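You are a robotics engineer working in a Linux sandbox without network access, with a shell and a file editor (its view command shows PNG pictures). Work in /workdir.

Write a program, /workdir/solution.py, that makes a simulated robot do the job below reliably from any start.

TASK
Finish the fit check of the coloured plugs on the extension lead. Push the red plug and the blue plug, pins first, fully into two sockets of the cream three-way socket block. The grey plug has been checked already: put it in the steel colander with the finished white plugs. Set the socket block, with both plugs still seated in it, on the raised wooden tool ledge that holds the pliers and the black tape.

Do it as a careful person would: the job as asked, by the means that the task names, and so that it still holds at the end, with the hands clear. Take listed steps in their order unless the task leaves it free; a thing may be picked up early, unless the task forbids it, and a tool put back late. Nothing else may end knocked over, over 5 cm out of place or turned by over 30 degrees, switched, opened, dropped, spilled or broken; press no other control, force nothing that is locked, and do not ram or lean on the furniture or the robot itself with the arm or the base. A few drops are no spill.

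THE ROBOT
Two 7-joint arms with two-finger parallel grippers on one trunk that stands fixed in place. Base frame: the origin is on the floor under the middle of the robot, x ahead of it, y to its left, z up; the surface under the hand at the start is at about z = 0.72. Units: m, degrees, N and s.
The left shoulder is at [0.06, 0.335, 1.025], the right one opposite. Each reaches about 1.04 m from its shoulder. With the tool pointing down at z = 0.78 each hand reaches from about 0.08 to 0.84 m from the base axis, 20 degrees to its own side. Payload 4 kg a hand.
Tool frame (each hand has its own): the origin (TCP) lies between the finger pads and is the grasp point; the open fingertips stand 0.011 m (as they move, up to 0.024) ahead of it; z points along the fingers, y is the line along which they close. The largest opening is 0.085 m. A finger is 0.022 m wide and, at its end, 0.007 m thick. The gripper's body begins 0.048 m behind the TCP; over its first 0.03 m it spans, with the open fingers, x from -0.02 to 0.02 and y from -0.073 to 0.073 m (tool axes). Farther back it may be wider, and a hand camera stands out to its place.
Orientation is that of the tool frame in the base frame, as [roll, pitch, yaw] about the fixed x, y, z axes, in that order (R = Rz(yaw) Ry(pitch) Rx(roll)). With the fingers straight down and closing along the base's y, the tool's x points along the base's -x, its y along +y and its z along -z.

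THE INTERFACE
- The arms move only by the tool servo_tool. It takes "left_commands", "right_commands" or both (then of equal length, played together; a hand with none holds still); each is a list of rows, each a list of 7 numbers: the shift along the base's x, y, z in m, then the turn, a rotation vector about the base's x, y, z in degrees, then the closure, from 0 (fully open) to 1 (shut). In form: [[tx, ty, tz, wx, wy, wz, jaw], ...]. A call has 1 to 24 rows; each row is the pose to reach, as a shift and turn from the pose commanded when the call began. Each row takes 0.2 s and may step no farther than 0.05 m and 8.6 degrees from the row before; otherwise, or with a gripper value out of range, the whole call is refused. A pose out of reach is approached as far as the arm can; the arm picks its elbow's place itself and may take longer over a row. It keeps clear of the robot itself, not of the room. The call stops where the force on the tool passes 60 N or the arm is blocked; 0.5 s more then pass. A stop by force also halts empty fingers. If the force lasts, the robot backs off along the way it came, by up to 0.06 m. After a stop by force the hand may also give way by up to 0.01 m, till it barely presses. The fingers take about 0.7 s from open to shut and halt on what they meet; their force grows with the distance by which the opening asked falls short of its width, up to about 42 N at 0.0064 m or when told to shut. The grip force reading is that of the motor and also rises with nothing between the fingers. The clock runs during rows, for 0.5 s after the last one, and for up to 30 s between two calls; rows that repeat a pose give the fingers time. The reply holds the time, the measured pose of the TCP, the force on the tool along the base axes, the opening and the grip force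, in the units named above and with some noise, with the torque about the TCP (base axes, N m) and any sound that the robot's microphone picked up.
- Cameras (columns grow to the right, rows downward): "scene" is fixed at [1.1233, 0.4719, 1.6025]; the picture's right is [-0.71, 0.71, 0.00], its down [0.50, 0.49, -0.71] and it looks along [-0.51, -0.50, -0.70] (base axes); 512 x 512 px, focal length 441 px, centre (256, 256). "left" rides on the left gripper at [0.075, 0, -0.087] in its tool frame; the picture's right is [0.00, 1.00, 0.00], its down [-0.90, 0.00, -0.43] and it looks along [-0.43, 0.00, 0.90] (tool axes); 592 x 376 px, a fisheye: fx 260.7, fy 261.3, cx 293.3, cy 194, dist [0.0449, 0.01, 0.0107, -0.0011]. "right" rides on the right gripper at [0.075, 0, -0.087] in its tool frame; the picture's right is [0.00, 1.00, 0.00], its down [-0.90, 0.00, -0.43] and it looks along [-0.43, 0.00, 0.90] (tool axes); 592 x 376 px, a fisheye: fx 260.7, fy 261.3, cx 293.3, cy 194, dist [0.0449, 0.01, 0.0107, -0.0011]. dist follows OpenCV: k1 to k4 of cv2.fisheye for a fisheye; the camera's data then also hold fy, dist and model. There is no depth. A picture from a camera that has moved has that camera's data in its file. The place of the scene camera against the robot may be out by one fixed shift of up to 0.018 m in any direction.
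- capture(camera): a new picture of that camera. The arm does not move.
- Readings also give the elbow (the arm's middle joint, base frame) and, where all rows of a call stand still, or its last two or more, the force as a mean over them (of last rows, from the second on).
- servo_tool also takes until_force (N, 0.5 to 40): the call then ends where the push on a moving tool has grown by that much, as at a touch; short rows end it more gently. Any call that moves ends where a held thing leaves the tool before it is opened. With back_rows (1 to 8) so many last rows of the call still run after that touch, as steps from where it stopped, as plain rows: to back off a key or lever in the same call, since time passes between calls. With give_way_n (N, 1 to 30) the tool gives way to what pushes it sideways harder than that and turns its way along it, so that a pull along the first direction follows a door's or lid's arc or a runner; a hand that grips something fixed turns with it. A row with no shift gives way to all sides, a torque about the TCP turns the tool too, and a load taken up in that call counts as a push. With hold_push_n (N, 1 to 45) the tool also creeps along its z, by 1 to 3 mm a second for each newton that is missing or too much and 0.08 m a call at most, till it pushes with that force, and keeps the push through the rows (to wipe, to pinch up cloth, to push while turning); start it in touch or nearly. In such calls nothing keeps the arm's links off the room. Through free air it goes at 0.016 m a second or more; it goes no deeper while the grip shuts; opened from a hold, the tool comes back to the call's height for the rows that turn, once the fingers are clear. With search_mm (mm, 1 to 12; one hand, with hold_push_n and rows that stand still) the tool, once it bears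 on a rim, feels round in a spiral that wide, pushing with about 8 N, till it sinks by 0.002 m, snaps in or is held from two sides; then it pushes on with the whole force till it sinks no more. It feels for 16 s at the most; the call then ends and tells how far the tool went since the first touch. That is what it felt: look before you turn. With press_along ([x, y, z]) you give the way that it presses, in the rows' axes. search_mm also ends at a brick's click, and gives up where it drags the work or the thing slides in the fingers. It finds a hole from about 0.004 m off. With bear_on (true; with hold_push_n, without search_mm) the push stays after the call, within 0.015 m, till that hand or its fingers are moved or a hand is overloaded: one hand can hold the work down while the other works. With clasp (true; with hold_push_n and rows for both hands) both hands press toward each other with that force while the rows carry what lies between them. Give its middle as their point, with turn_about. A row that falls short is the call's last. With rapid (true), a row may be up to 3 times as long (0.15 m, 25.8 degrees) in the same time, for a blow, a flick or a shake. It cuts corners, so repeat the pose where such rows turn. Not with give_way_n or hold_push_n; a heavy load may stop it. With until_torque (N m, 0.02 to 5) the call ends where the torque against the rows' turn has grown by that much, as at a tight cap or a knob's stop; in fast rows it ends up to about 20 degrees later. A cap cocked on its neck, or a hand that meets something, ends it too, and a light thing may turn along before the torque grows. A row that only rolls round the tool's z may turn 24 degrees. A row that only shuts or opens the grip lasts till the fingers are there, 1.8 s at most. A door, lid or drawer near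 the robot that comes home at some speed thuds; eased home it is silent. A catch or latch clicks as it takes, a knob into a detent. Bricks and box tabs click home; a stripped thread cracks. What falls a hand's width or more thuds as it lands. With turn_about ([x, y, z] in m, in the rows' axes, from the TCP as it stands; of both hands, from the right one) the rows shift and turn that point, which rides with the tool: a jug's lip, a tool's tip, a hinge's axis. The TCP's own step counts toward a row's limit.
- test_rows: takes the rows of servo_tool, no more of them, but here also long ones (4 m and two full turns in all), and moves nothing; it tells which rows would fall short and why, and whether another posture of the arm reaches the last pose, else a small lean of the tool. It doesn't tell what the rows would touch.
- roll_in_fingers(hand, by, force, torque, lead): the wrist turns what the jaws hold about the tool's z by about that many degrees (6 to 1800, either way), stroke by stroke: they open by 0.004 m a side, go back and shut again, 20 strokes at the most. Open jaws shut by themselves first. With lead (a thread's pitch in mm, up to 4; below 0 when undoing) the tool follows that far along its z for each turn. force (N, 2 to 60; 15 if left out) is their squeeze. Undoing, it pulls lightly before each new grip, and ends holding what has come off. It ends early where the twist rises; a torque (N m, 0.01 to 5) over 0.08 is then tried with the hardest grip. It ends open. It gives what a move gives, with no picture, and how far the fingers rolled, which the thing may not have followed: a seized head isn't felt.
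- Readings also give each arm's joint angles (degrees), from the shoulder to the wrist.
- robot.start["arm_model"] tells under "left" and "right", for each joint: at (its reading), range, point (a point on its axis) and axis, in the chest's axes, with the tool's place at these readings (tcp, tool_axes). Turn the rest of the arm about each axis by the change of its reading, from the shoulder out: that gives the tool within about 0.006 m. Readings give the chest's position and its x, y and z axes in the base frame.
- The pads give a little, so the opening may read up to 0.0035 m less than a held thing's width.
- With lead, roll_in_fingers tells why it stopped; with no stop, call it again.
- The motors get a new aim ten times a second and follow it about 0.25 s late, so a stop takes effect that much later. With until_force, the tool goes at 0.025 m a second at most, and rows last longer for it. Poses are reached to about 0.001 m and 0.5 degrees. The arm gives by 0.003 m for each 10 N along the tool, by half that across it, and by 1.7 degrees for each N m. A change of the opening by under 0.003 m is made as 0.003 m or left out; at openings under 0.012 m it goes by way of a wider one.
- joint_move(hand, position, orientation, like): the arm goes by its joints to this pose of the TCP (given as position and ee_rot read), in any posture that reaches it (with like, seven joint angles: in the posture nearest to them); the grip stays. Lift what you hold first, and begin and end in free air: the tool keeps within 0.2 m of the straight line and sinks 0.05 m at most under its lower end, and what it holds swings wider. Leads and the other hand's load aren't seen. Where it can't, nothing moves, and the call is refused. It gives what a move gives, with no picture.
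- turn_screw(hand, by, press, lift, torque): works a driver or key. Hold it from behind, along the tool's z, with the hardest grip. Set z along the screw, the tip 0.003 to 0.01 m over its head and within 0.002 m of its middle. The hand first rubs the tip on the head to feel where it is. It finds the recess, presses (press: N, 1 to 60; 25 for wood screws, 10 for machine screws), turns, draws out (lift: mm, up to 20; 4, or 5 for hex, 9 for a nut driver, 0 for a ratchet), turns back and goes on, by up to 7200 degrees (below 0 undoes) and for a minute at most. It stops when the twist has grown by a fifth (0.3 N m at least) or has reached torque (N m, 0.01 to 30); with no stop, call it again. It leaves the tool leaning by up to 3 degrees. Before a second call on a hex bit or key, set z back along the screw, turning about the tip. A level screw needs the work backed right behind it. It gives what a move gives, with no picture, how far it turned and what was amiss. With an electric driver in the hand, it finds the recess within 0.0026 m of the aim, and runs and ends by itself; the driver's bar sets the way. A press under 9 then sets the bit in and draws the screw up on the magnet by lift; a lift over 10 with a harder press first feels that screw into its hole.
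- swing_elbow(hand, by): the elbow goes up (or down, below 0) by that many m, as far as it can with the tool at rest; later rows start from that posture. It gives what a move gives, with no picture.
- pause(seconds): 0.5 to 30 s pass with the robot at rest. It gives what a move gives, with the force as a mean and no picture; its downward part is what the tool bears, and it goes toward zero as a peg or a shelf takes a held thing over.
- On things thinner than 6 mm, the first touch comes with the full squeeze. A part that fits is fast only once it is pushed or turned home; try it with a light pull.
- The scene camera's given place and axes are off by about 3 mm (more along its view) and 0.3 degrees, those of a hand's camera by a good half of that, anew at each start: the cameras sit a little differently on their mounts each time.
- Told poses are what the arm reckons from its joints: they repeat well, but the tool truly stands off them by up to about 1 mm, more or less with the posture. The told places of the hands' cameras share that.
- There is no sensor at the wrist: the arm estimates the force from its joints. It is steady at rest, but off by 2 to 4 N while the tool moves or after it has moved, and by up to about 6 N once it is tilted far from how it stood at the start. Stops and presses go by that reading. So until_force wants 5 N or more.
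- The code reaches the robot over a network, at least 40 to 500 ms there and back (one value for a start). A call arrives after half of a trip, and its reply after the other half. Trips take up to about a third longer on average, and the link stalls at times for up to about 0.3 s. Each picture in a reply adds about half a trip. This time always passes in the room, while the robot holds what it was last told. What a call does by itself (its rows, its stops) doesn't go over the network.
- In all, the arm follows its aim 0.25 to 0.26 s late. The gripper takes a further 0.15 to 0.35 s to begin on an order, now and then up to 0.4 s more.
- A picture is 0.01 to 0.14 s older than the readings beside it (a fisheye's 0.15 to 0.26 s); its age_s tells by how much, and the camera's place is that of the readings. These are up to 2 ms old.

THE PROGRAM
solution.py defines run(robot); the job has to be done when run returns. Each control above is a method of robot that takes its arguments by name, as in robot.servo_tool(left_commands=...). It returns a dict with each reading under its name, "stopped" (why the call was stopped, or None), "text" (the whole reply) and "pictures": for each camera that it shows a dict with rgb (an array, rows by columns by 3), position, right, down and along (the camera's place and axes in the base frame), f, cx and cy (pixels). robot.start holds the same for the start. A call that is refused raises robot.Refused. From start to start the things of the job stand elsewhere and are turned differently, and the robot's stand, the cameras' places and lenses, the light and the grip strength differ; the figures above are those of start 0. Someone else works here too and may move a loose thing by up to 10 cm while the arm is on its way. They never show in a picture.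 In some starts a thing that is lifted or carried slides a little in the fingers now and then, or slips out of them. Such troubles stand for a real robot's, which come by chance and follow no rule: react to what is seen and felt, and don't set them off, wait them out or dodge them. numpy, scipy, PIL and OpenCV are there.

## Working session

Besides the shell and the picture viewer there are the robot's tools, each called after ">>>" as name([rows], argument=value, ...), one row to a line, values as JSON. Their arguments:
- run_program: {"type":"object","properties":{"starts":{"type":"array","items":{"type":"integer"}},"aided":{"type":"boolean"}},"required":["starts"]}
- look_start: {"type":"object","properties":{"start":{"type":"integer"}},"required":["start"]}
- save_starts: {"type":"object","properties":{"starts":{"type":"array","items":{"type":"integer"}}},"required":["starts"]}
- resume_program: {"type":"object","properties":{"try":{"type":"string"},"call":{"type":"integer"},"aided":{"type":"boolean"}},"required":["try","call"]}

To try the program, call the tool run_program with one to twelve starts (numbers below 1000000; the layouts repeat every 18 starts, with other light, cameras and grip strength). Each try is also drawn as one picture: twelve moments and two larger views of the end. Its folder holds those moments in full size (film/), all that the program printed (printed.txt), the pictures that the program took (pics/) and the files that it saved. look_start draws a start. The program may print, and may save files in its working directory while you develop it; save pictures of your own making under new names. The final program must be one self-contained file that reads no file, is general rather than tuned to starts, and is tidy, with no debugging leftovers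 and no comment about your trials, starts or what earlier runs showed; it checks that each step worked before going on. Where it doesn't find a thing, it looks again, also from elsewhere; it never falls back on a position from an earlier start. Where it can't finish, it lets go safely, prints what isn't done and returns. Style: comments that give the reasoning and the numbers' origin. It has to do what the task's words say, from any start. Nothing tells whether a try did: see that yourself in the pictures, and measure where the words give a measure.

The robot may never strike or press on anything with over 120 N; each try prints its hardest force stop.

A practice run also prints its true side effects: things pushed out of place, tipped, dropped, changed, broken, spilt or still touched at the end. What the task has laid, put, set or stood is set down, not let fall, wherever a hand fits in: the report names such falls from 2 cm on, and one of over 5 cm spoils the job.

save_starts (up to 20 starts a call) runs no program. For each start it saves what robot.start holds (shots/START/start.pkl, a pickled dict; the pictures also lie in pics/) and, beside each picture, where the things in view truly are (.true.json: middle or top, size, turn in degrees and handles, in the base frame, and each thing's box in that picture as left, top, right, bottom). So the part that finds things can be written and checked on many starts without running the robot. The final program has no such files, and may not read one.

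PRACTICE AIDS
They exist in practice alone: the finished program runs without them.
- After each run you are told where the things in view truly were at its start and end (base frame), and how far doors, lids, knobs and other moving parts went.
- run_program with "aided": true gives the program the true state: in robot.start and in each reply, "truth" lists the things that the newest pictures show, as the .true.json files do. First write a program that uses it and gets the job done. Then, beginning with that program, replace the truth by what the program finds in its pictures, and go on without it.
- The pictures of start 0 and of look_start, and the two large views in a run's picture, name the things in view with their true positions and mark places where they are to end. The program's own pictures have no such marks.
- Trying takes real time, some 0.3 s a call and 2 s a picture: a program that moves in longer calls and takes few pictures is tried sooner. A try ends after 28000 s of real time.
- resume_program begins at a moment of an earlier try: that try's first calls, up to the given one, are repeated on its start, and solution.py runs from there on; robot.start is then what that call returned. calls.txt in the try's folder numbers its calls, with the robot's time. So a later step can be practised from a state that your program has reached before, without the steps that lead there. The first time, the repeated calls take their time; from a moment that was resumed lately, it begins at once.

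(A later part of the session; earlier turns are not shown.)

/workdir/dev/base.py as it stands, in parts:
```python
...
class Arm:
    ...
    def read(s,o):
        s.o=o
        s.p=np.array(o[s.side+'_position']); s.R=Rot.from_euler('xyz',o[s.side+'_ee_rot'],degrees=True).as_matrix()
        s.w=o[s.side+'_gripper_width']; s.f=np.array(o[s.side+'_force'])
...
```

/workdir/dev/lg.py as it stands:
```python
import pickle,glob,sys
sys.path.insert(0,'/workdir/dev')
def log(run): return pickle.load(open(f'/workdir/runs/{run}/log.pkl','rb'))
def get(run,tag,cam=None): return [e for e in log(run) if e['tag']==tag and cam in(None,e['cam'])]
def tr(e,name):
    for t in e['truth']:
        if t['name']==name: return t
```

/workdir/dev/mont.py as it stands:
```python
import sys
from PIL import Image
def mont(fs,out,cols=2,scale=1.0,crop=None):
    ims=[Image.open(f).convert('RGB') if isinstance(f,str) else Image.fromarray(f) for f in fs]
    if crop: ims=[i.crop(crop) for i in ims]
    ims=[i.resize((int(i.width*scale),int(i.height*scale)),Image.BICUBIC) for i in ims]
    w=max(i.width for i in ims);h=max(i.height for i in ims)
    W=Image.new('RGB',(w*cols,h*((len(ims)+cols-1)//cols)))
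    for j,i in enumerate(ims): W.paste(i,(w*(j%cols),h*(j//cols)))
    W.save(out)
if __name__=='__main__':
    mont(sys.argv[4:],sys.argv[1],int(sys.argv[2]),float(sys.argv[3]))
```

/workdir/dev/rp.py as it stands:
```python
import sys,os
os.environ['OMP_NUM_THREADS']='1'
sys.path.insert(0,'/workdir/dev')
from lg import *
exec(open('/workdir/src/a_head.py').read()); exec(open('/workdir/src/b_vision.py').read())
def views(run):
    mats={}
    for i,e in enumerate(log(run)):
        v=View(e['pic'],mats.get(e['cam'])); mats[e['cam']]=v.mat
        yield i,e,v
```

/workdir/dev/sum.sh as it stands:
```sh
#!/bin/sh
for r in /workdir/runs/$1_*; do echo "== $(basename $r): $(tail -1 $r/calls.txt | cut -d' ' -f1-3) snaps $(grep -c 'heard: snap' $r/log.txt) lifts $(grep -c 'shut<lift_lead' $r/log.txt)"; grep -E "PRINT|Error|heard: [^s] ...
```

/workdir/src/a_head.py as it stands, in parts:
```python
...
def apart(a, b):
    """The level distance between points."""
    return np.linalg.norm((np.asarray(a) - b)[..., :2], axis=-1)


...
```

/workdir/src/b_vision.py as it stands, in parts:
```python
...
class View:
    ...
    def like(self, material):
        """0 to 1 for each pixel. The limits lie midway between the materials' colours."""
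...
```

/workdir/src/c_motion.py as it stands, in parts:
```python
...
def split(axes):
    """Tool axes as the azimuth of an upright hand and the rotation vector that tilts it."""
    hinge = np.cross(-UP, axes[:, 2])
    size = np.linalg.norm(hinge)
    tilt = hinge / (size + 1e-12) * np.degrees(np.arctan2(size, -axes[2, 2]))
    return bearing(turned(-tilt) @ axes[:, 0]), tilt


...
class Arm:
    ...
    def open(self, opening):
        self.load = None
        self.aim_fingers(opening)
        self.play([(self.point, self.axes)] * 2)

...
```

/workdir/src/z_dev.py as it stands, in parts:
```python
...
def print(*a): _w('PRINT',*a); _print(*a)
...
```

View /workdir/pics/m.png

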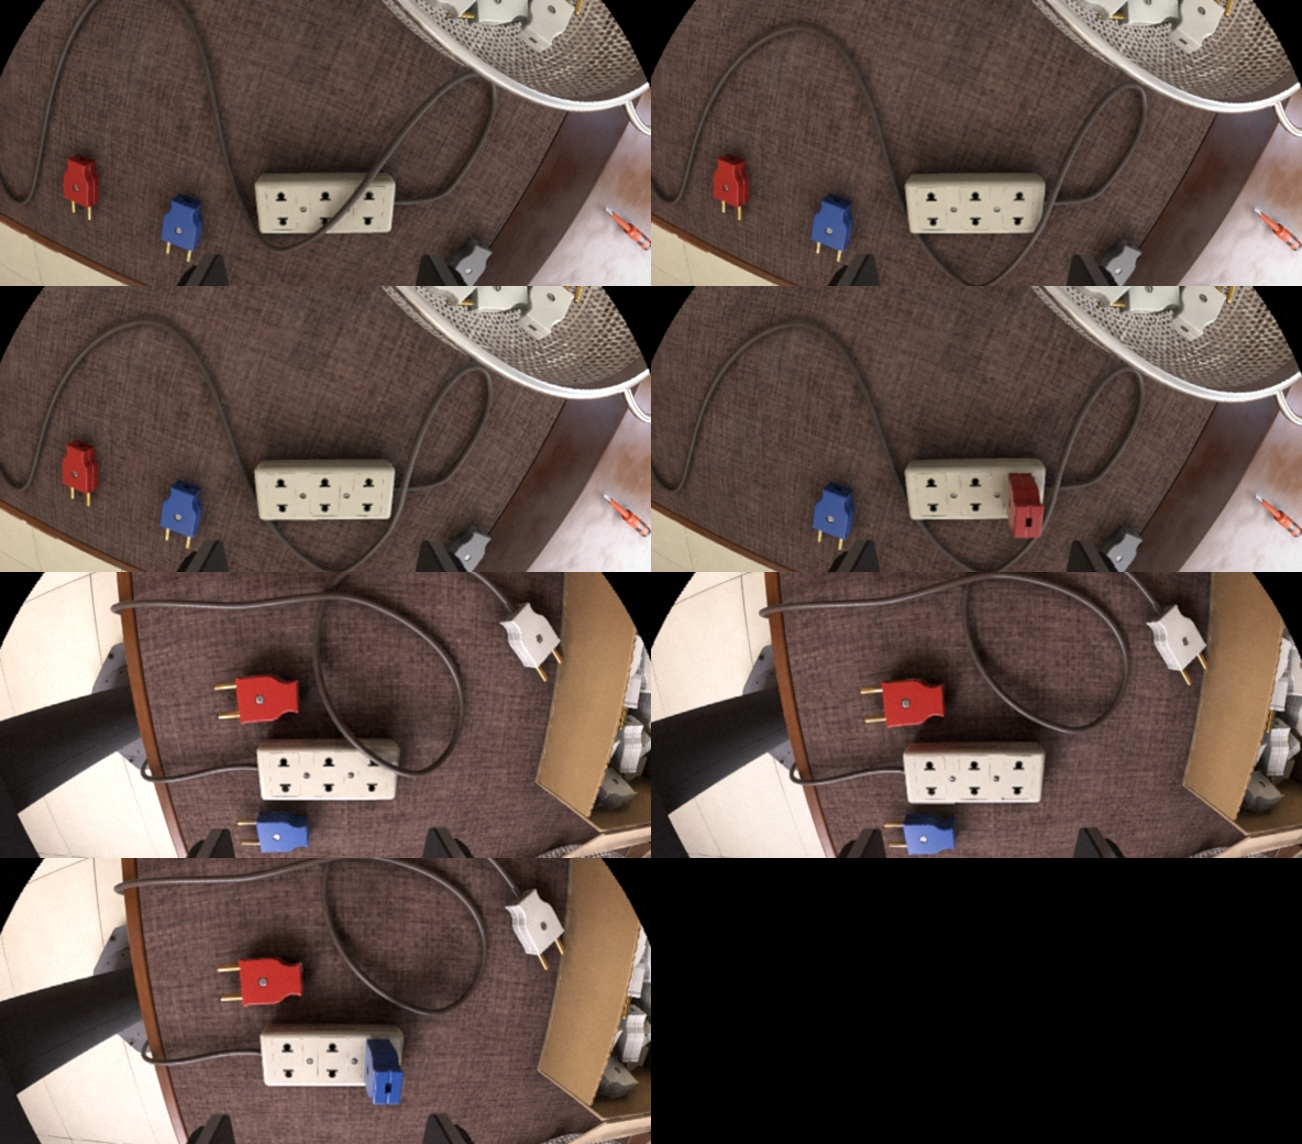

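>>> run_program(starts=[72,74,80,59,61,63,67], aided=true)

```text
start 72: the program ran to its end; ended at 278 s after 161 calls; force stops 0; side effects: none; picture: runs/016_start72/film.png
truly, at the start (base frame, m): red plug middle [0.55, 0.025, 0.727], turned -90.0 degrees; three-way socket block middle [0.614, -0.169, 0.73], turned 22.0 degrees; blue plug middle [0.55, -0.075, 0.727], turned -90.0 degrees; grey plug middle [0.6, -0.3, 0.727], turned -90.0 degrees; steel colander middle [0.825, -0.194, 0.763], turned -117.0 degrees; tool ledge top [0.65, 0.275, 0.805], turned -90.0 degrees; pliers handle middle [0.647, 0.244, 0.81], turned to 0.0 degrees (shut 0.0, open 36.0); steel pliers middle [0.652, 0.232, 0.809], turned -90.0 degrees; green plug middle [0.58, -0.45, 0.727], turned -90.0 degrees; insulating tape roll middle [0.714, 0.271, 0.814], turned -70.0 degrees; black screwdriver middle [0.666, 0.32, 0.814], turned 95.0 degrees; glass cup middle [0.766, 0.239, 0.839], turned -90.0 degrees; extension cord middle [0.635, -0.029, 0.727]; white plug middle [0.772, -0.171, 0.74], turned 161.0 degrees; white plug middle [0.778, -0.209, 0.733], turned -151.0 degrees; white plug middle [0.797, -0.25, 0.737], turned 85.0 degrees
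truly, at the end (base frame, m): red plug middle [0.559, 0.248, 0.836], turned 180.0 degrees; three-way socket block middle [0.558, 0.276, 0.815], turned 0.0 degrees; blue plug middle [0.559, 0.304, 0.836], turned 180.0 degrees; grey plug middle [0.809, -0.194, 0.743], turned -95.0 degrees; steel colander middle [0.825, -0.194, 0.763], turned -117.0 degrees; tool ledge top [0.65, 0.275, 0.805], turned -90.0 degrees; pliers handle middle [0.647, 0.244, 0.81], turned to 0.0 degrees (shut 0.0, open 36.0); steel pliers middle [0.652, 0.232, 0.809], turned -90.0 degrees; black screwdriver middle [0.666, 0.32, 0.814], turned 95.0 degrees; insulating tape roll middle [0.714, 0.271, 0.814], turned -70.0 degrees; extension cord middle [0.591, 0.116, 0.75]; glass cup middle [0.766, 0.239, 0.839], turned -90.0 degrees; green plug middle [0.58, -0.45, 0.727], turned -90.0 degrees; stripped cord end middle [0.72, 0.083, 0.727], turned 48.0 degrees; white plug middle [0.772, -0.171, 0.74], turned 161.0 degrees; white plug middle [0.797, -0.25, 0.737], turned 85.0 degrees
truly, parts that move: pliers handle turns from 0 (shut) to 36 (open) degrees: 0 at the start, 0 to 0 on the way, 0 at the end; right box flap turns from 0 (shut) to 212 (open) degrees: 212 at the start, 212 to 212 on the way, 212 at the end; left box flap turns from 0 (shut) to 204 (open) degrees: 204 at the start, 204 to 204 on the way, 204 at the end
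all done

start 74: the program ran to its end; ended at 366 s after 182 calls; force stops 0; side effects: none; picture: runs/016_start74/film.png
truly, at the start (base frame, m): red plug middle [0.55, 0.075, 0.727], turned -90.0 degrees; three-way socket block middle [0.594, 0.026, 0.73], turned -92.0 degrees; blue plug middle [0.55, -0.025, 0.727], turned -90.0 degrees; grey plug middle [0.6, -0.25, 0.727], turned -90.0 degrees; steel colander middle [0.825, -0.144, 0.763], turned -117.0 degrees; tool ledge top [0.65, 0.325, 0.805], turned -90.0 degrees; pliers handle middle [0.647, 0.294, 0.81], turned to 0.0 degrees (shut 0.0, open 36.0); steel pliers middle [0.652, 0.282, 0.809], turned -90.0 degrees; extension cord middle [0.538, 0.096, 0.698]; insulating tape roll middle [0.714, 0.321, 0.814], turned -70.0 degrees; black screwdriver middle [0.666, 0.37, 0.814], turned 95.0 degrees; green plug middle [0.58, -0.4, 0.727], turned -90.0 degrees; glass cup middle [0.766, 0.289, 0.839], turned -90.0 degrees
truly, at the end (base frame, m): red plug middle [0.557, 0.298, 0.836], turned -1.0 degrees; three-way socket block middle [0.558, 0.326, 0.815], turned -1.0 degrees; blue plug middle [0.558, 0.354, 0.836], turned -1.0 degrees; grey plug middle [0.809, -0.146, 0.744], turned -93.0 degrees; steel colander middle [0.825, -0.144, 0.763], turned -117.0 degrees; tool ledge top [0.65, 0.325, 0.805], turned -90.0 degrees; pliers handle middle [0.647, 0.294, 0.81], turned to 0.0 degrees (shut 0.0, open 36.0); steel pliers middle [0.652, 0.282, 0.809], turned -90.0 degrees; black screwdriver middle [0.666, 0.37, 0.814], turned 95.0 degrees; insulating tape roll middle [0.714, 0.321, 0.814], turned -70.0 degrees; extension cord middle [0.551, 0.14, 0.728]; green plug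 middle [0.58, -0.4, 0.727], turned -90.0 degrees; glass cup middle [0.766, 0.289, 0.839], turned -90.0 degrees; stripped cord end middle [0.721, 0.134, 0.727], turned 44.0 degrees; plug cover middle [0.733, 0.121, 0.731], turned 44.0 degrees; orange tester screwdriver middle [0.71, -0.434, 0.726], turned 0.0 degrees
truly, parts that move: pliers handle turns from 0 (shut) to 36 (open) degrees: 0 at the start, 0 to 0 on the way, 0 at the end; left box flap turns from 0 (shut) to 204 (open) degrees: 204 at the start, 204 to 204 on the way, 204 at the end; right box flap turns from 0 (shut) to 212 (open) degrees: 212 at the start, 212 to 212 on the way, 212 at the end
trying to seat the red and blue plugs: there is no room for the fingers beside the red plug
trying to seat the red and blue plugs: there is no room for the fingers beside the red plug
all done

start 80: the program ran to its end; ended at 320 s after 188 calls; force stops 0; side effects: none; picture: runs/016_start80/film.png
truly, at the start (base frame, m): red plug middle [0.55, 0.025, 0.727], turned -90.0 degrees; three-way socket block middle [0.603, -0.152, 0.73], turned 149.0 degrees; blue plug middle [0.55, -0.075, 0.727], turned -90.0 degrees; grey plug middle [0.6, -0.3, 0.727], turned -90.0 degrees; steel colander middle [0.825, -0.194, 0.763], turned -117.0 degrees; tool ledge top [0.65, 0.275, 0.805], turned -90.0 degrees; pliers handle middle [0.647, 0.244, 0.81], turned to 0.0 degrees (shut 0.0, open 36.0); steel pliers middle [0.652, 0.232, 0.809], turned -90.0 degrees; insulating tape roll middle [0.714, 0.271, 0.814], turned -70.0 degrees; black screwdriver middle [0.666, 0.32, 0.814], turned 95.0 degrees; glass cup middle [0.766, 0.239, 0.839], turned -90.0 degrees; extension cord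 middle [0.519, 0.104, 0.672]; plug cover middle [0.733, 0.07, 0.731], turned 48.0 degrees; white plug middle [0.787, 0.07, 0.761], turned 172.0 degrees; left box flap middle [0.847, 0.148, 0.79], turned to 204.0 degrees (shut 0.0, open 204.0); white plug middle [0.809, 0.098, 0.746], turned 135.0 degrees
truly, at the end (base frame, m): red plug middle [0.559, 0.249, 0.836], turned 0.0 degrees; three-way socket block middle [0.559, 0.277, 0.815], turned 0.0 degrees; blue plug middle [0.558, 0.305, 0.836], turned 0.0 degrees; grey plug middle [0.808, -0.194, 0.741], turned -95.0 degrees; steel colander middle [0.825, -0.194, 0.763], turned -117.0 degrees; tool ledge top [0.65, 0.275, 0.805], turned -90.0 degrees; pliers handle middle [0.647, 0.244, 0.81], turned to 0.0 degrees (shut 0.0, open 36.0); steel pliers middle [0.652, 0.232, 0.809], turned -90.0 degrees; black screwdriver middle [0.666, 0.32, 0.814], turned 95.0 degrees; insulating tape roll middle [0.714, 0.271, 0.814], turned -70.0 degrees; glass cup middle [0.766, 0.239, 0.839], turned -90.0 degrees; green plug middle [0.58, -0.45, 0.727], turned -90.0 degrees; extension cord middle [0.504, 0.136, 0.682]; stripped cord end middle [0.719, 0.082, 0.727], turned 50.0 degrees; white plug middle [0.772, -0.171, 0.74], turned 161.0 degrees; white plug middle [0.797, -0.25, 0.737], turned 85.0 degrees
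truly, parts that move: pliers handle turns from 0 (shut) to 36 (open) degrees: 0 at the start, 0 to 0 on the way, 0 at the end; left box flap turns from 0 (shut) to 204 (open) degrees: 204 at the start, 204 to 204 on the way, 204 at the end; right box flap turns from 0 (shut) to 212 (open) degrees: 212 at the start, 212 to 212 on the way, 212 at the end
trying to set the socket block on the ledge: cannot see a free place on the ledge
trying to set the socket block on the ledge: cannot see a free place on the ledge
trying to set the socket block on the ledge: cannot see a free place on the ledge
trying to set the socket block on the ledge: cannot see a free place on the ledge
trying to set the socket block on the ledge: cannot see a free place on the ledge
trying to set the socket block on the ledge: cannot see a free place on the ledge
not done: set the socket block on the ledge

start 59: the program ran to its end; ended at 467 s after 278 calls; force stops 0; side effects: none; picture: runs/016_start59/film.png
truly, at the start (base frame, m): red plug middle [0.55, 0.025, 0.727], turned -90.0 degrees; three-way socket block middle [0.571, -0.177, 0.73], turned -65.0 degrees; blue plug middle [0.55, -0.075, 0.727], turned -90.0 degrees; grey plug middle [0.6, -0.3, 0.727], turned -90.0 degrees; steel colander middle [0.825, -0.194, 0.763], turned -117.0 degrees; tool ledge top [0.65, 0.275, 0.805], turned -90.0 degrees; green plug middle [0.58, -0.45, 0.727], turned -90.0 degrees; pliers handle middle [0.647, 0.244, 0.81], turned to 0.0 degrees (shut 0.0, open 36.0); steel pliers middle [0.652, 0.232, 0.809], turned -90.0 degrees; orange tester screwdriver middle [0.71, -0.484, 0.726], turned 0.0 degrees; insulating tape roll middle [0.714, 0.271, 0.814], turned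 -70.0 degrees; black screwdriver middle [0.666, 0.32, 0.814], turned 95.0 degrees; glass cup middle [0.766, 0.239, 0.839], turned -90.0 degrees; extension cord middle [0.494, 0.008, 0.679]; white plug middle [0.797, -0.25, 0.737], turned 85.0 degrees
truly, at the end (base frame, m): red plug middle [0.546, -0.189, 0.751], turned -65.0 degrees; three-way socket block middle [0.571, -0.177, 0.73], turned -65.0 degrees; blue plug middle [0.597, -0.166, 0.751], turned -65.0 degrees; grey plug middle [0.809, -0.191, 0.74], turned -92.0 degrees; steel colander middle [0.825, -0.194, 0.763], turned -117.0 degrees; tool ledge top [0.65, 0.275, 0.805], turned -90.0 degrees; pliers handle middle [0.647, 0.244, 0.81], turned to 0.0 degrees (shut 0.0, open 36.0); steel pliers middle [0.652, 0.232, 0.809], turned -90.0 degrees; black screwdriver middle [0.666, 0.32, 0.814], turned 95.0 degrees; insulating tape roll middle [0.714, 0.271, 0.814], turned -70.0 degrees; glass cup middle [0.766, 0.239, 0.839], turned -90.0 degrees; green plug middle [0.58, -0.45, 0.727], turned -90.0 degrees; stripped cord end middle [0.719, 0.083, 0.727], turned 48.0 degrees; plug cover middle [0.733, 0.07, 0.731], turned 48.0 degrees; extension cord middle [0.494, 0.008, 0.679]; lead plug middle [0.733, 0.07, 0.724], turned 48.0 degrees
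truly, parts that move: pliers handle turns from 0 (shut) to 36 (open) degrees: 0 at the start, 0 to 0 on the way, 0 at the end; right box flap turns from 0 (shut) to 212 (open) degrees: 212 at the start, 212 to 212 on the way, 212 at the end; left box flap turns from 0 (shut) to 204 (open) degrees: 204 at the start, 204 to 204 on the way, 204 at the end
trying to set the socket block on the ledge: the fingers find no clean grip on the socket block
trying to set the socket block on the ledge: the fingers find no clean grip on the socket block
trying to set the socket block on the ledge: the fingers find no clean grip on the socket block
trying to set the socket block on the ledge: the fingers find no clean grip on the socket block
trying to set the socket block on the ledge: the fingers find no clean grip on the socket block
trying to set the socket block on the ledge: the fingers find no clean grip on the socket block
not done: set the socket block on the ledge

start 61: the program ran to its end; ended at 227 s after 131 calls; force stops 0; side effects: none; picture: runs/016_start61/film.png
truly, at the start (base frame, m): red plug middle [0.5, 0.075, 0.727], turned -90.0 degrees; three-way socket block middle [0.536, -0.134, 0.73], turned 44.0 degrees; blue plug middle [0.5, -0.025, 0.727], turned -90.0 degrees; grey plug middle [0.55, -0.25, 0.727], turned -90.0 degrees; steel colander middle [0.775, -0.144, 0.763], turned -117.0 degrees; tool ledge top [0.6, 0.325, 0.805], turned -90.0 degrees; steel pliers middle [0.602, 0.282, 0.809], turned -90.0 degrees; pliers handle middle [0.597, 0.294, 0.81], turned to 0.0 degrees (shut 0.0, open 36.0); insulating tape roll middle [0.664, 0.321, 0.814], turned -70.0 degrees; glass cup middle [0.716, 0.289, 0.839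], turned -90.0 degrees; black screwdriver middle [0.616, 0.37, 0.814], turned 95.0 degrees; green plug middle [0.53, -0.4, 0.727], turned -90.0 degrees; plug cover middle [0.683, 0.12, 0.731], turned 48.0 degrees; extension cord middle [0.486, 0.082, 0.697]; white plug middle [0.737, 0.12, 0.761], turned 172.0 degrees; lead plug middle [0.683, 0.12, 0.724], turned 48.0 degrees
truly, at the end (base frame, m): red plug middle [0.507, 0.3, 0.836], turned -180.0 degrees; three-way socket block middle [0.506, 0.328, 0.815], turned 0.0 degrees; blue plug middle [0.507, 0.356, 0.836], turned -180.0 degrees; grey plug middle [0.762, -0.147, 0.743], turned -94.0 degrees; steel colander middle [0.775, -0.144, 0.763], turned -117.0 degrees; tool ledge top [0.6, 0.325, 0.805], turned -90.0 degrees; pliers handle middle [0.597, 0.294, 0.81], turned to -0.0 degrees (shut 0.0, open 36.0); steel pliers middle [0.602, 0.282, 0.809], turned -90.0 degrees; insulating tape roll middle [0.664, 0.321, 0.814], turned -70.0 degrees; black screwdriver middle [0.616, 0.37, 0.814], turned 95.0 degrees; glass cup middle [0.716, 0.289, 0.839], turned -90.0 degrees; green plug middle [0.53, -0.4, 0.727], turned -90.0 degrees; extension cord middle [0.481, 0.141, 0.711]; plug cover middle [0.683, 0.12, 0.731], turned 49.0 degrees; orange tester screwdriver middle [0.66, -0.434, 0.726], turned 0.0 degrees; lead plug middle [0.683, 0.12, 0.724], turned 49.0 degrees
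truly, parts that move: pliers handle turns from 0 (shut) to 36 (open) degrees: 0 at the start, 0 to 0 on the way, -0 at the end; left box flap turns from 0 (shut) to 204 (open) degrees: 204 at the start, 204 to 204 on the way, 204 at the end; right box flap turns from 0 (shut) to 212 (open) degrees: 212 at the start, 212 to 212 on the way, 212 at the end
all done

start 63: the program ran to its end; ended at 346 s after 196 calls; force stops 0; side effects: none; picture: runs/016_start63/film.png
truly, at the start (base frame, m): red plug middle [0.45, 0.025, 0.727], turned -90.0 degrees; three-way socket block middle [0.488, -0.199, 0.73], turned -177.0 degrees; blue plug middle [0.45, -0.075, 0.727], turned -90.0 degrees; grey plug middle [0.5, -0.3, 0.727], turned -90.0 degrees; steel colander middle [0.725, -0.194, 0.763], turned -117.0 degrees; tool ledge top [0.55, 0.275, 0.805], turned -90.0 degrees; steel pliers middle [0.552, 0.232, 0.809], turned -90.0 degrees; pliers handle middle [0.547, 0.244, 0.81], turned to 0.0 degrees (shut 0.0, open 36.0); insulating tape roll middle [0.614, 0.271, 0.814], turned -70.0 degrees; glass cup middle [0.666, 0.239, 0.839], turned -90.0 degrees; black screwdriver middle [0.566, 0.32, 0.814], turned 95.0 degrees; plug cover middle [0.633, 0.07, 0.731], turned 48.0 degrees; extension cord middle [0.416, 0.08, 0.675]; lead plug middle [0.633, 0.07, 0.724], turned 48.0 degrees; white plug middle [0.687, 0.07, 0.761], turned 172.0 degrees; white plug middle [0.689, 0.026, 0.746], turned 1.0 degrees
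truly, at the end (base frame, m): red plug middle [0.486, -0.17, 0.751], turned -176.0 degrees; three-way socket block middle [0.488, -0.198, 0.73], turned -176.0 degrees; blue plug middle [0.49, -0.225, 0.751], turned -176.0 degrees; grey plug middle [0.711, -0.193, 0.741], turned -95.0 degrees; steel colander middle [0.725, -0.194, 0.763], turned -117.0 degrees; tool ledge top [0.55, 0.275, 0.805], turned -90.0 degrees; pliers handle middle [0.547, 0.244, 0.81], turned to 0.0 degrees (shut 0.0, open 36.0); steel pliers middle [0.552, 0.232, 0.809], turned -90.0 degrees; black screwdriver middle [0.566, 0.32, 0.814], turned 95.0 degrees; insulating tape roll middle [0.614, 0.271, 0.814], turned -70.0 degrees; glass cup middle [0.666, 0.239, 0.839], turned -90.0 degrees; green plug middle [0.48, -0.45, 0.727], turned -90.0 degrees; white plug middle [0.697, -0.25, 0.737], turned 85.0 degrees; left box flap middle [0.747, 0.149, 0.79], turned to 204.0 degrees (shut 0.0, open 204.0); white plug middle [0.678, -0.209, 0.732], turned -151.0 degrees; white plug middle [0.672, -0.171, 0.74], turned 161.0 degrees
truly, parts that move: pliers handle turns from 0 (shut) to 36 (open) degrees: 0 at the start, 0 to 0 on the way, 0 at the end; left box flap turns from 0 (shut) to 204 (open) degrees: 204 at the start, 204 to 204 on the way, 204 at the end; right box flap turns from 0 (shut) to 212 (open) degrees: 212 at the start, 212 to 212 on the way, 212 at the end
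trying to set the socket block on the ledge: the left arm was stopped: stopped in row 2 (left hand): the arm was blocked (hand on the other arm); the commanded pose is now the measured one
trying to set the socket block on the ledge: the left arm was stopped: stopped in row 2 (left hand): the arm was blocked (hand on the other arm); the commanded pose is now the measured one
trying to set the socket block on the ledge: the left arm was stopped: stopped in row 2 (left hand): the arm was blocked (hand on the other arm); the commanded pose is now the measured one
trying to set the socket block on the ledge: the left arm was stopped: stopped in row 2 (left hand): the arm was blocked (hand on the other arm); the commanded pose is now the measured one
trying to set the socket block on the ledge: the left arm was stopped: stopped in row 2 (left hand): the arm was blocked (hand on the other arm); the commanded pose is now the measured one
trying to set the socket block on the ledge: the left arm was stopped: stopped in row 2 (left hand): the arm was blocked (hand on the other arm); the commanded pose is now the measured one
not done: set the socket block on the ledge

start 67: the program ran to its end; ended at 225 s after 129 calls; force stops 0; side effects: none; picture: runs/016_start67/film.png
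truly, at the start (base frame, m): red plug middle [0.45, 0.025, 0.727], turned -90.0 degrees; three-way socket block middle [0.522, -0.196, 0.73], turned -167.0 degrees; blue plug middle [0.45, -0.075, 0.727], turned -90.0 degrees; grey plug middle [0.5, -0.3, 0.727], turned -90.0 degrees; steel colander middle [0.725, -0.194, 0.763], turned -117.0 degrees; tool ledge top [0.55, 0.275, 0.805], turned -90.0 degrees; steel pliers middle [0.552, 0.232, 0.809], turned -90.0 degrees; pliers handle middle [0.547, 0.244, 0.81], turned to 0.0 degrees (shut 0.0, open 36.0); insulating tape roll middle [0.614, 0.271, 0.814], turned -70.0 degrees; glass cup middle [0.666, 0.239, 0.839], turned -90.0 degrees; black screwdriver middle [0.566, 0.32, 0.814], turned 95.0 degrees; plug cover middle [0.633, 0.07, 0.731], turned 48.0 degrees; white plug middle [0.687, 0.07, 0.761], turned 172.0 degrees; lead plug middle [0.633, 0.07, 0.724], turned 48.0 degrees; extension cord middle [0.418, 0.08, 0.675]; white plug middle [0.689, 0.026, 0.746], turned 1.0 degrees
truly, at the end (base frame, m): red plug middle [0.459, 0.249, 0.836], turned -1.0 degrees; three-way socket block middle [0.459, 0.277, 0.815], turned -1.0 degrees; blue plug middle [0.458, 0.305, 0.836], turned -1.0 degrees; grey plug middle [0.713, -0.197, 0.743], turned -94.0 degrees; steel colander middle [0.725, -0.194, 0.763], turned -117.0 degrees; tool ledge top [0.55, 0.275, 0.805], turned -90.0 degrees; pliers handle middle [0.547, 0.244, 0.81], turned to 0.0 degrees (shut 0.0, open 36.0); steel pliers middle [0.552, 0.232, 0.809], turned -90.0 degrees; black screwdriver middle [0.566, 0.32, 0.814], turned 95.0 degrees; insulating tape roll middle [0.614, 0.271, 0.814], turned -70.0 degrees; glass cup middle [0.666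, 0.239, 0.839], turned -90.0 degrees; green plug middle [0.48, -0.45, 0.727], turned -90.0 degrees; white plug middle [0.697, -0.25, 0.737], turned 85.0 degrees; white plug middle [0.672, -0.171, 0.74], turned 161.0 degrees; white plug middle [0.678, -0.209, 0.733], turned -151.0 degrees; left box flap middle [0.747, 0.149, 0.79], turned to 204.0 degrees (shut 0.0, open 204.0)
truly, parts that move: pliers handle turns from 0 (shut) to 36 (open) degrees: 0 at the start, 0 to 0 on the way, 0 at the end; left box flap turns from 0 (shut) to 204 (open) degrees: 204 at the start, 204 to 204 on the way, 204 at the end; right box flap turns from 0 (shut) to 212 (open) degrees: 212 at the start, 212 to 212 on the way, 212 at the end
all done
```

```bash
cd /workdir && dev/sum.sh 016
```

```text
== 016_start59: 277 467.0 s snaps 2 lifts 0
PRINT trying to set the socket block on the ledge: the fingers find no clean grip on the socket block
PRINT trying to set the socket block on the ledge: the fingers find no clean grip on the socket block
PRINT trying to set the socket block on the ledge: the fingers find no clean grip on the socket block
PRINT trying to set the socket block on the ledge: the fingers find no clean grip on the socket block
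PRINT trying to set the socket block on the ledge: the fingers find no clean grip on the socket block
PRINT trying to set the socket block on the ledge: the fingers find no clean grip on the socket block
PRINT not done: set the socket block on the ledge
== 016_start61: 131 226.7 s snaps 2 lifts 0
PRINT all done
== 016_start63: 196 345.7 s snaps 2 lifts 0
PRINT trying to set the socket block on the ledge: the left arm was stopped: stopped in row 2 (left hand): the arm was blocked (hand on the other arm); the commanded pose
PRINT trying to set the socket block on the ledge: the left arm was stopped: stopped in row 2 (left hand): the arm was blocked (hand on the other arm); the commanded pose
PRINT trying to set the socket block on the ledge: the left arm was stopped: stopped in row 2 (left hand): the arm was blocked (hand on the other arm); the commanded pose
PRINT trying to set the socket block on the ledge: the left arm was stopped: stopped in row 2 (left hand): the arm was blocked (hand on the other arm); the commanded pose
PRINT trying to set the socket block on the ledge: the left arm was stopped: stopped in row 2 (left hand): the arm was blocked (hand on the other arm); the commanded pose
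PRINT trying to set the socket block on the ledge: the left arm was stopped: stopped in row 2 (left hand): the arm was blocked (hand on the other arm); the commanded pose
PRINT not done: set the socket block on the ledge
== 016_start67: 129 224.9 s snaps 2 lifts 0
PRINT all done
== 016_start72: 161 278.1 s snaps 2 lifts 1
PRINT all done
== 016_start74: 182 365.4 s snaps 2 lifts 1
PRINT trying to seat the red and blue plugs: there is no room for the fingers beside the red plug
PRINT trying to seat the red and blue plugs: there is no room for the fingers beside the red plug
PRINT all done
== 016_start80: 188 320.4 s snaps 2 lifts 0
PRINT trying to set the socket block on the ledge: cannot see a free place on the ledge
PRINT trying to set the socket block on the ledge: cannot see a free place on the ledge
PRINT trying to set the socket block on the ledge: cannot see a free place on the ledge
PRINT trying to set the socket block on the ledge: cannot see a free place on the ledge
PRINT trying to set the socket block on the ledge: cannot see a free place on the ledge
PRINT trying to set the socket block on the ledge: cannot see a free place on the ledge
PRINT not done: set the socket block on the ledge
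```

```bash
cd /workdir && echo 59; awk '/see_ledge/{f=1} f' runs/016_start59/log.txt | sed -n 8,42p | cut -c1-190; echo 63; awk '/see_ledge/{f=1} f' runs/016_start63/log.txt | sed -n 10,22p | cut -c1-170;  echo 74; grep -B16 -m1 "no room" runs/016_start74/log.txt | grep "=\|T " | cut -c1-150; echo 80;  awk '/carry_block/{f=1} f' runs/016_start80/log.txt | grep -m5 "= "; python3 - <<'E'
exec(open('dev/rp.py').read())
from mont import mont
ims=[]
for i,e,v in views('016_start80'):
    if e['tag'].startswith('see_ledge'): ims.append((e['pic']['rgb'],np.dstack([np.uint8(v.like('cream')*255)]*3)))
L=log('016_start59'); U=[e for e in L if e['tag'].startswith('close_in<uncover<pick') and e['cam']=='left']
L=log('016_start63'); V=[e for e in L if e['tag'].startswith('survey')]
mont(list(ims[3])+[U[2]['pic']['rgb'],V[3]['pic']['rgb']],'pics/m.png',2,1.1,(0,0,592,300))
E
```

```text
59
      = free_lane [0.073 0.046]
102 196.4 L park<survey<shelve_block [0.4999, 0.2496, 1.0005] w 0.0504 f -1.1 [2, 22, -12, 89, 5, 70, 166]
103 198.4 R travel<survey<shelve_block [0.5601, -0.2004, 1.0005] w 0.0391 f 0.2 
104 PIC 19 right survey<shelve_block
      = find_block Place([ 0.573  -0.1756] -155.0 s1.62)
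      = find_plug green Place([ 0.5816 -0.4451] -180.0 s0.90)
105 203.5 R park<pick<shelve_block [0.4998, -0.2997, 0.9995] w 0.0391 f 1.6 [2, 20, -2, 90, 1, 70, -4]
106 207.4 L travel<close_in<uncover [0.5641, -0.1622, 0.8744] w 0.0552 f -2.5 [52, 61, 0, 41, 19, 75, 99] left hand out of reach, approached as far as the arm can: row 12 (row 12: the arm wo
107 209.0 L travel<close_in<uncover [0.5637, -0.1633, 0.873] w 0.0552 f -2.4 [52, 61, 0, 41, 19, 75, 99] left hand out of reach, approached as far as the arm can: row 1 (row 1: the arm would
108 PIC 20 left close_in<uncover<pick
      = find_block Place([ 0.572  -0.1767] -155.8 s1.92)
      = lead_on_top block []
109 211.9 L grip<pick<shelve_block [0.5637, -0.1632, 0.8719] w 0.0552 f -2.0 [52, 61, 0, 41, 19, 75, 99] left hand out of reach, approached as far as the arm can: row 1 (row 1: the arm would
110 215.5 L lower<grip<pick [0.5633, -0.1634, 0.8613] w 0.0552 f -1.7 [37, 72, -65, 40, 79, 91, 83] left hand out of reach, approached as far as the arm can: row 3 (row 3: the arm would meet
111 216.6 L rise<pick<shelve_block [0.5629, -0.1637, 0.9228] w 0.0552 f -6.4 
112 217.7 L travel<close_in<uncover [0.564, -0.1672, 0.8947] w 0.0552 f -3.5 [39, 71, -65, 36, 78, 94, 86] left hand out of reach, approached as far as the arm can: row 1 (row 1: the arm wou
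113 PIC 21 left close_in<uncover<pick
      = find_block Place([ 0.5718 -0.1771] -155.4 s1.97)
      = lead_on_top block []
114 220.3 L grip<pick<shelve_block [0.5636, -0.1676, 0.8945] w 0.0552 f -2.8 [39, 71, -65, 36, 78, 94, 86] left hand out of reach, approached as far as the arm can: row 1 (row 1: the arm wou
115 221.2 L lower<grip<pick [0.5638, -0.1674, 0.8945] w 0.0552 f -2.6 [39, 71, -65, 36, 78, 94, 86] left hand out of reach, approached as far as the arm can: row 1 (row 1: the arm would meet
116 222.4 L rise<pick<shelve_block [0.5618, -0.1697, 0.9545] w 0.0552 f -5.9 
117 223.5 L travel<close_in<uncover [0.5614, -0.1749, 0.9104] w 0.0552 f -0.1 [40, 70, -65, 34, 79, 94, 87] left hand out of reach, approached as far as the arm can: row 2 (row 2: the arm wo
118 PIC 22 left close_in<uncover<pick
      = find_block Place([ 0.5721 -0.1777] -154.2 s1.91)
      = lead_on_top block []
119 226.0 L grip<pick<shelve_block [0.5614, -0.175, 0.9105] w 0.0552 f -0.1 [40, 70, -66, 35, 79, 94, 87] left hand out of reach, approached as far as the arm can: row 1 (row 1: the arm woul
120 226.9 L lower<grip<pick [0.5612, -0.1751, 0.9099] w 0.0552 f 0.6 [40, 70, -66, 35, 79, 94, 87] left hand out of reach, approached as far as the arm can: row 1 (row 1: the arm would meet 
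121 228.8 L rise<pick<shelve_block [0.5645, -0.1712, 0.9668] w 0.0552 f -1.7 
122 229.9 L travel<close_in<uncover [0.5628, -0.1792, 0.9353] w 0.0552 f 29.5 [39, 68, -68, 32, 76, 95, 88] left hand out of reach, approached as far as the arm can: row 2 (row 2: the arm wo
123 PIC 23 left close_in<uncover<pick
      = find_block Place([ 0.5716 -0.1773] -155.0 s1.87)
      = lead_on_top block []
124 232.5 L grip<pick<shelve_block [0.5627, -0.1797, 0.9347] w 0.0552 f 29.4 [39, 68, -68, 32, 76, 95, 88] left hand out of reach, approached as far as the arm can: row 1 (row 1: the arm wou
125 233.4 L lower<grip<pick [0.5626, -0.1798, 0.9346] w 0.0552 f 29.7 [39, 68, -68, 32, 76, 95, 88] left hand out of reach, approached as far as the arm can: row 1 (row 1: the arm would meet
63
106 181.2 R travel<survey<shelve_block [0.5605, -0.1991, 1.0002] w 0.0401 f -4.1 
107 PIC 19 right survey<shelve_block
      = find_block Place([ 0.4898 -0.1988] 92.8 s1.70)
      = find_plug green Place([ 0.4843 -0.4482] -180.0 s0.89)
108 185.7 R park<pick<shelve_block [0.4994, -0.3002, 0.9998] w 0.0401 f -3.4 [1, 20, -4, 90, 1, 70, -5]
109 188.9 L travel<close_in<uncover [0.4917, -0.1911, 0.8702] w 0.0552 f 0.1 [52, 58, 8, 45, -8, 75, 41] left hand out of reach, approached as far as the arm can: row 12 
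110 189.8 L travel<close_in<uncover [0.4918, -0.1912, 0.8696] w 0.0552 f 0.5 [52, 58, 8, 46, -8, 74, 42] left hand out of reach, approached as far as the arm can: row 1 (
111 PIC 20 left close_in<uncover<pick
      = find_block Place([ 0.4854 -0.199 ] 95.4 s1.73)
      = lead_on_top block []
112 192.7 L grip<pick<shelve_block [0.4918, -0.1912, 0.8696] w 0.0552 f 0.4 [52, 58, 8, 46, -8, 74, 42] left hand out of reach, approached as far as the arm can: row 1 (r
113 193.6 L lower<grip<pick [0.4918, -0.1911, 0.8696] w 0.0552 f 0.6 [52, 58, 8, 46, -8, 74, 42] left hand out of reach, approached as far as the arm can: row 1 (row 1: t
114 195.2 L rise<pick<shelve_block [0.4864, -0.1831, 0.8821] w 0.0552 f -0.9 [52, 60, 7, 38, -7, 84, 40] stops so far: 1 stopped in row 2 (left hand): the arm was blocked
74
      = lead_on_top block []
      = find_plug red Place([0.5497 0.0753] 179.4 s0.96)
      = lead_on_top red []
      = find_plug red Place([0.553  0.0754] 179.4 s0.87)
      = find_block Place([0.596  0.0282] 177.2 s1.75)
      = find_plug red Place([0.55   0.0749] -180.0 s0.96)
      = find_block None
PRINT trying to seat the red and blue plugs: there is no room for the fingers beside the red plug
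80
      = find_ledge Place([0.4872 0.2863] -0.5 s0.79)
      = find_ledge Place([0.5857 0.2858] 0.0 s0.64)
      = find_block None
      = free_lane [0.025 0.   ]
      = find_ledge Place([0.4869 0.2862] -0.5 s0.78)
```

View /workdir/pics/m.png

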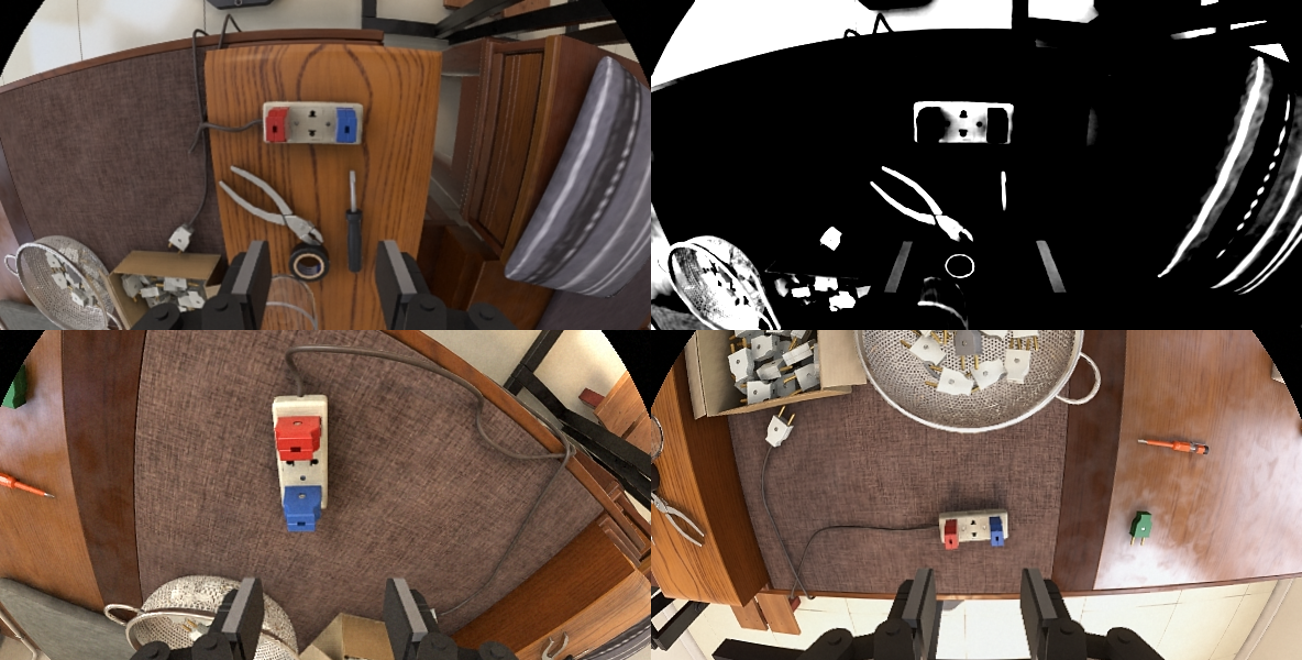

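```bash
cd /workdir && cat > dev/dist.py <<'E'
exec(open('/workdir/dev/rp.py').read())
import glob
for run in sorted(r.split('/')[-2] for r in glob.glob(f'/workdir/runs/{sys.argv[1]}*/log.pkl')):
    last={}
    for i,e in enumerate(log(run)):
        for t in e['truth']:
            n=t['name']
            if 'centre' not in t or n in('white plug','extension cord','lead plug','stripped cord end') : continue
            c=np.array(t['centre']); o=last.get(n); last[n]=c
            if o is not None and abs(o[2]-c[2])<0.004 and apart(o,c)>0.012 and (c[2]<0.745 or n not in('red plug','blue plug','grey plug','three-way socket block')): print(run,i,e['tag'][:30],n,o,c,t.get('yaw'),t.get('tilt'))
E
python3 dev/dist.py 01 | cut -c1-170 | head -20; python3 - <<'E'
exec(open('dev/rp.py').read())
from mont import mont
ims=[]
for i,e,v in views('016_start80'):
    if e['tag'].startswith('see_ledge'): ims.append(np.dstack([np.uint8(v.like('wood')*255)]*3)); print(i,v.mat)
    if len(ims)==4: break
from PIL import Image
mont([ims[1],ims[3],np.array(Image.open('start0/pics/000_scene.png').convert('RGB'))],'pics/m.png',3,0.9)
E
```

```text
010_start39 2 close_in<pick<seat brass pin [0.743 0.048 0.726] [0.756 0.063 0.726] 48.0 0
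010_start39 7 close_in<pick<seat brass pin [0.756 0.063 0.726] [0.743 0.048 0.726] 48.0 0
010_start39 7 close_in<pick<seat brass pin [0.743 0.048 0.726] [0.756 0.063 0.726] 48.0 0
010_start39 8 close_in<insert<seat brass pin [0.756 0.063 0.726] [0.743 0.048 0.726] 48.0 0
010_start39 18 lead_end<shelve_block<<module> brass pin [0.743 0.048 0.726] [0.756 0.063 0.726] 48.0 0
011_start36 8 close_in<pick<seat brass pin [0.743 0.048 0.726] [0.756 0.063 0.726] 48.0 0
011_start36 12 close_in<pick<seat brass pin [0.756 0.063 0.726] [0.743 0.048 0.726] 48.0 0
011_start36 12 close_in<pick<seat brass pin [0.743 0.048 0.726] [0.756 0.063 0.726] 48.0 0
011_start36 23 lead_end<shelve_block brass pin [0.756 0.063 0.726] [0.743 0.048 0.726] 48.0 0
011_start36 23 lead_end<shelve_block brass pin [0.743 0.048 0.726] [0.756 0.062 0.726] 48.0 0
011_start36 29 lead_end<shelve_block brass pin [0.756 0.062 0.726] [0.743 0.048 0.726] 48.0 0
011_start36 29 lead_end<shelve_block brass pin [0.743 0.048 0.726] [0.756 0.062 0.726] 48.0 0
011_start36 35 lead_end<shelve_block brass pin [0.756 0.062 0.726] [0.743 0.048 0.726] 48.0 0
011_start36 35 lead_end<shelve_block brass pin [0.743 0.048 0.726] [0.756 0.062 0.726] 48.0 0
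011_start36 41 lead_end<shelve_block brass pin [0.756 0.062 0.726] [0.743 0.048 0.726] 48.0 0
011_start36 41 lead_end<shelve_block brass pin [0.743 0.048 0.726] [0.756 0.062 0.726] 48.0 0
011_start36 47 lead_end<shelve_block brass pin [0.756 0.062 0.726] [0.743 0.048 0.726] 48.0 0
011_start38 1 close_in<clear_block<seat brass pin [0.743 0.098 0.726] [0.756 0.113 0.726] 48.0 0
011_start38 2 lead_end<clear_block<seat brass pin [0.756 0.113 0.726] [0.743 0.098 0.726] 48.0 0
011_start38 4 close_in<clear_block<seat red plug [0.55  0.075 0.727] [0.507 0.088 0.727] -112.0 90
17 [ 0.23183323 -0.06965199  4.389879  ]
18 [ 0.23183323 -0.06965199  4.382204  ]
23 [ 0.23183323 -0.06965199  4.399189  ]
24 [ 0.23183323 -0.06965199  4.3437624 ]Traceback (most recent call last):
  File "/workdir/dev/dist.py", line 10, in <module>
    if o is not None and abs(o[2]-c[2])<0.004 and apart(o,c)>0.012 and (c[2]<0.745 or n not in('red plug','blue plug','grey plug','three-way socket block')): print(run,i,e['tag'][:30],n,o,c,t.get('yaw'),t.get('tilt'))
                                                                                                                                                              ~~~~~^^^^^^^^^^^^^^^^^^^^^^^^^^^^^^^^^^^^^^^^^^^^^^^^^^^^^^
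BrokenPipeError: [Errno 32] Broken pipe
```

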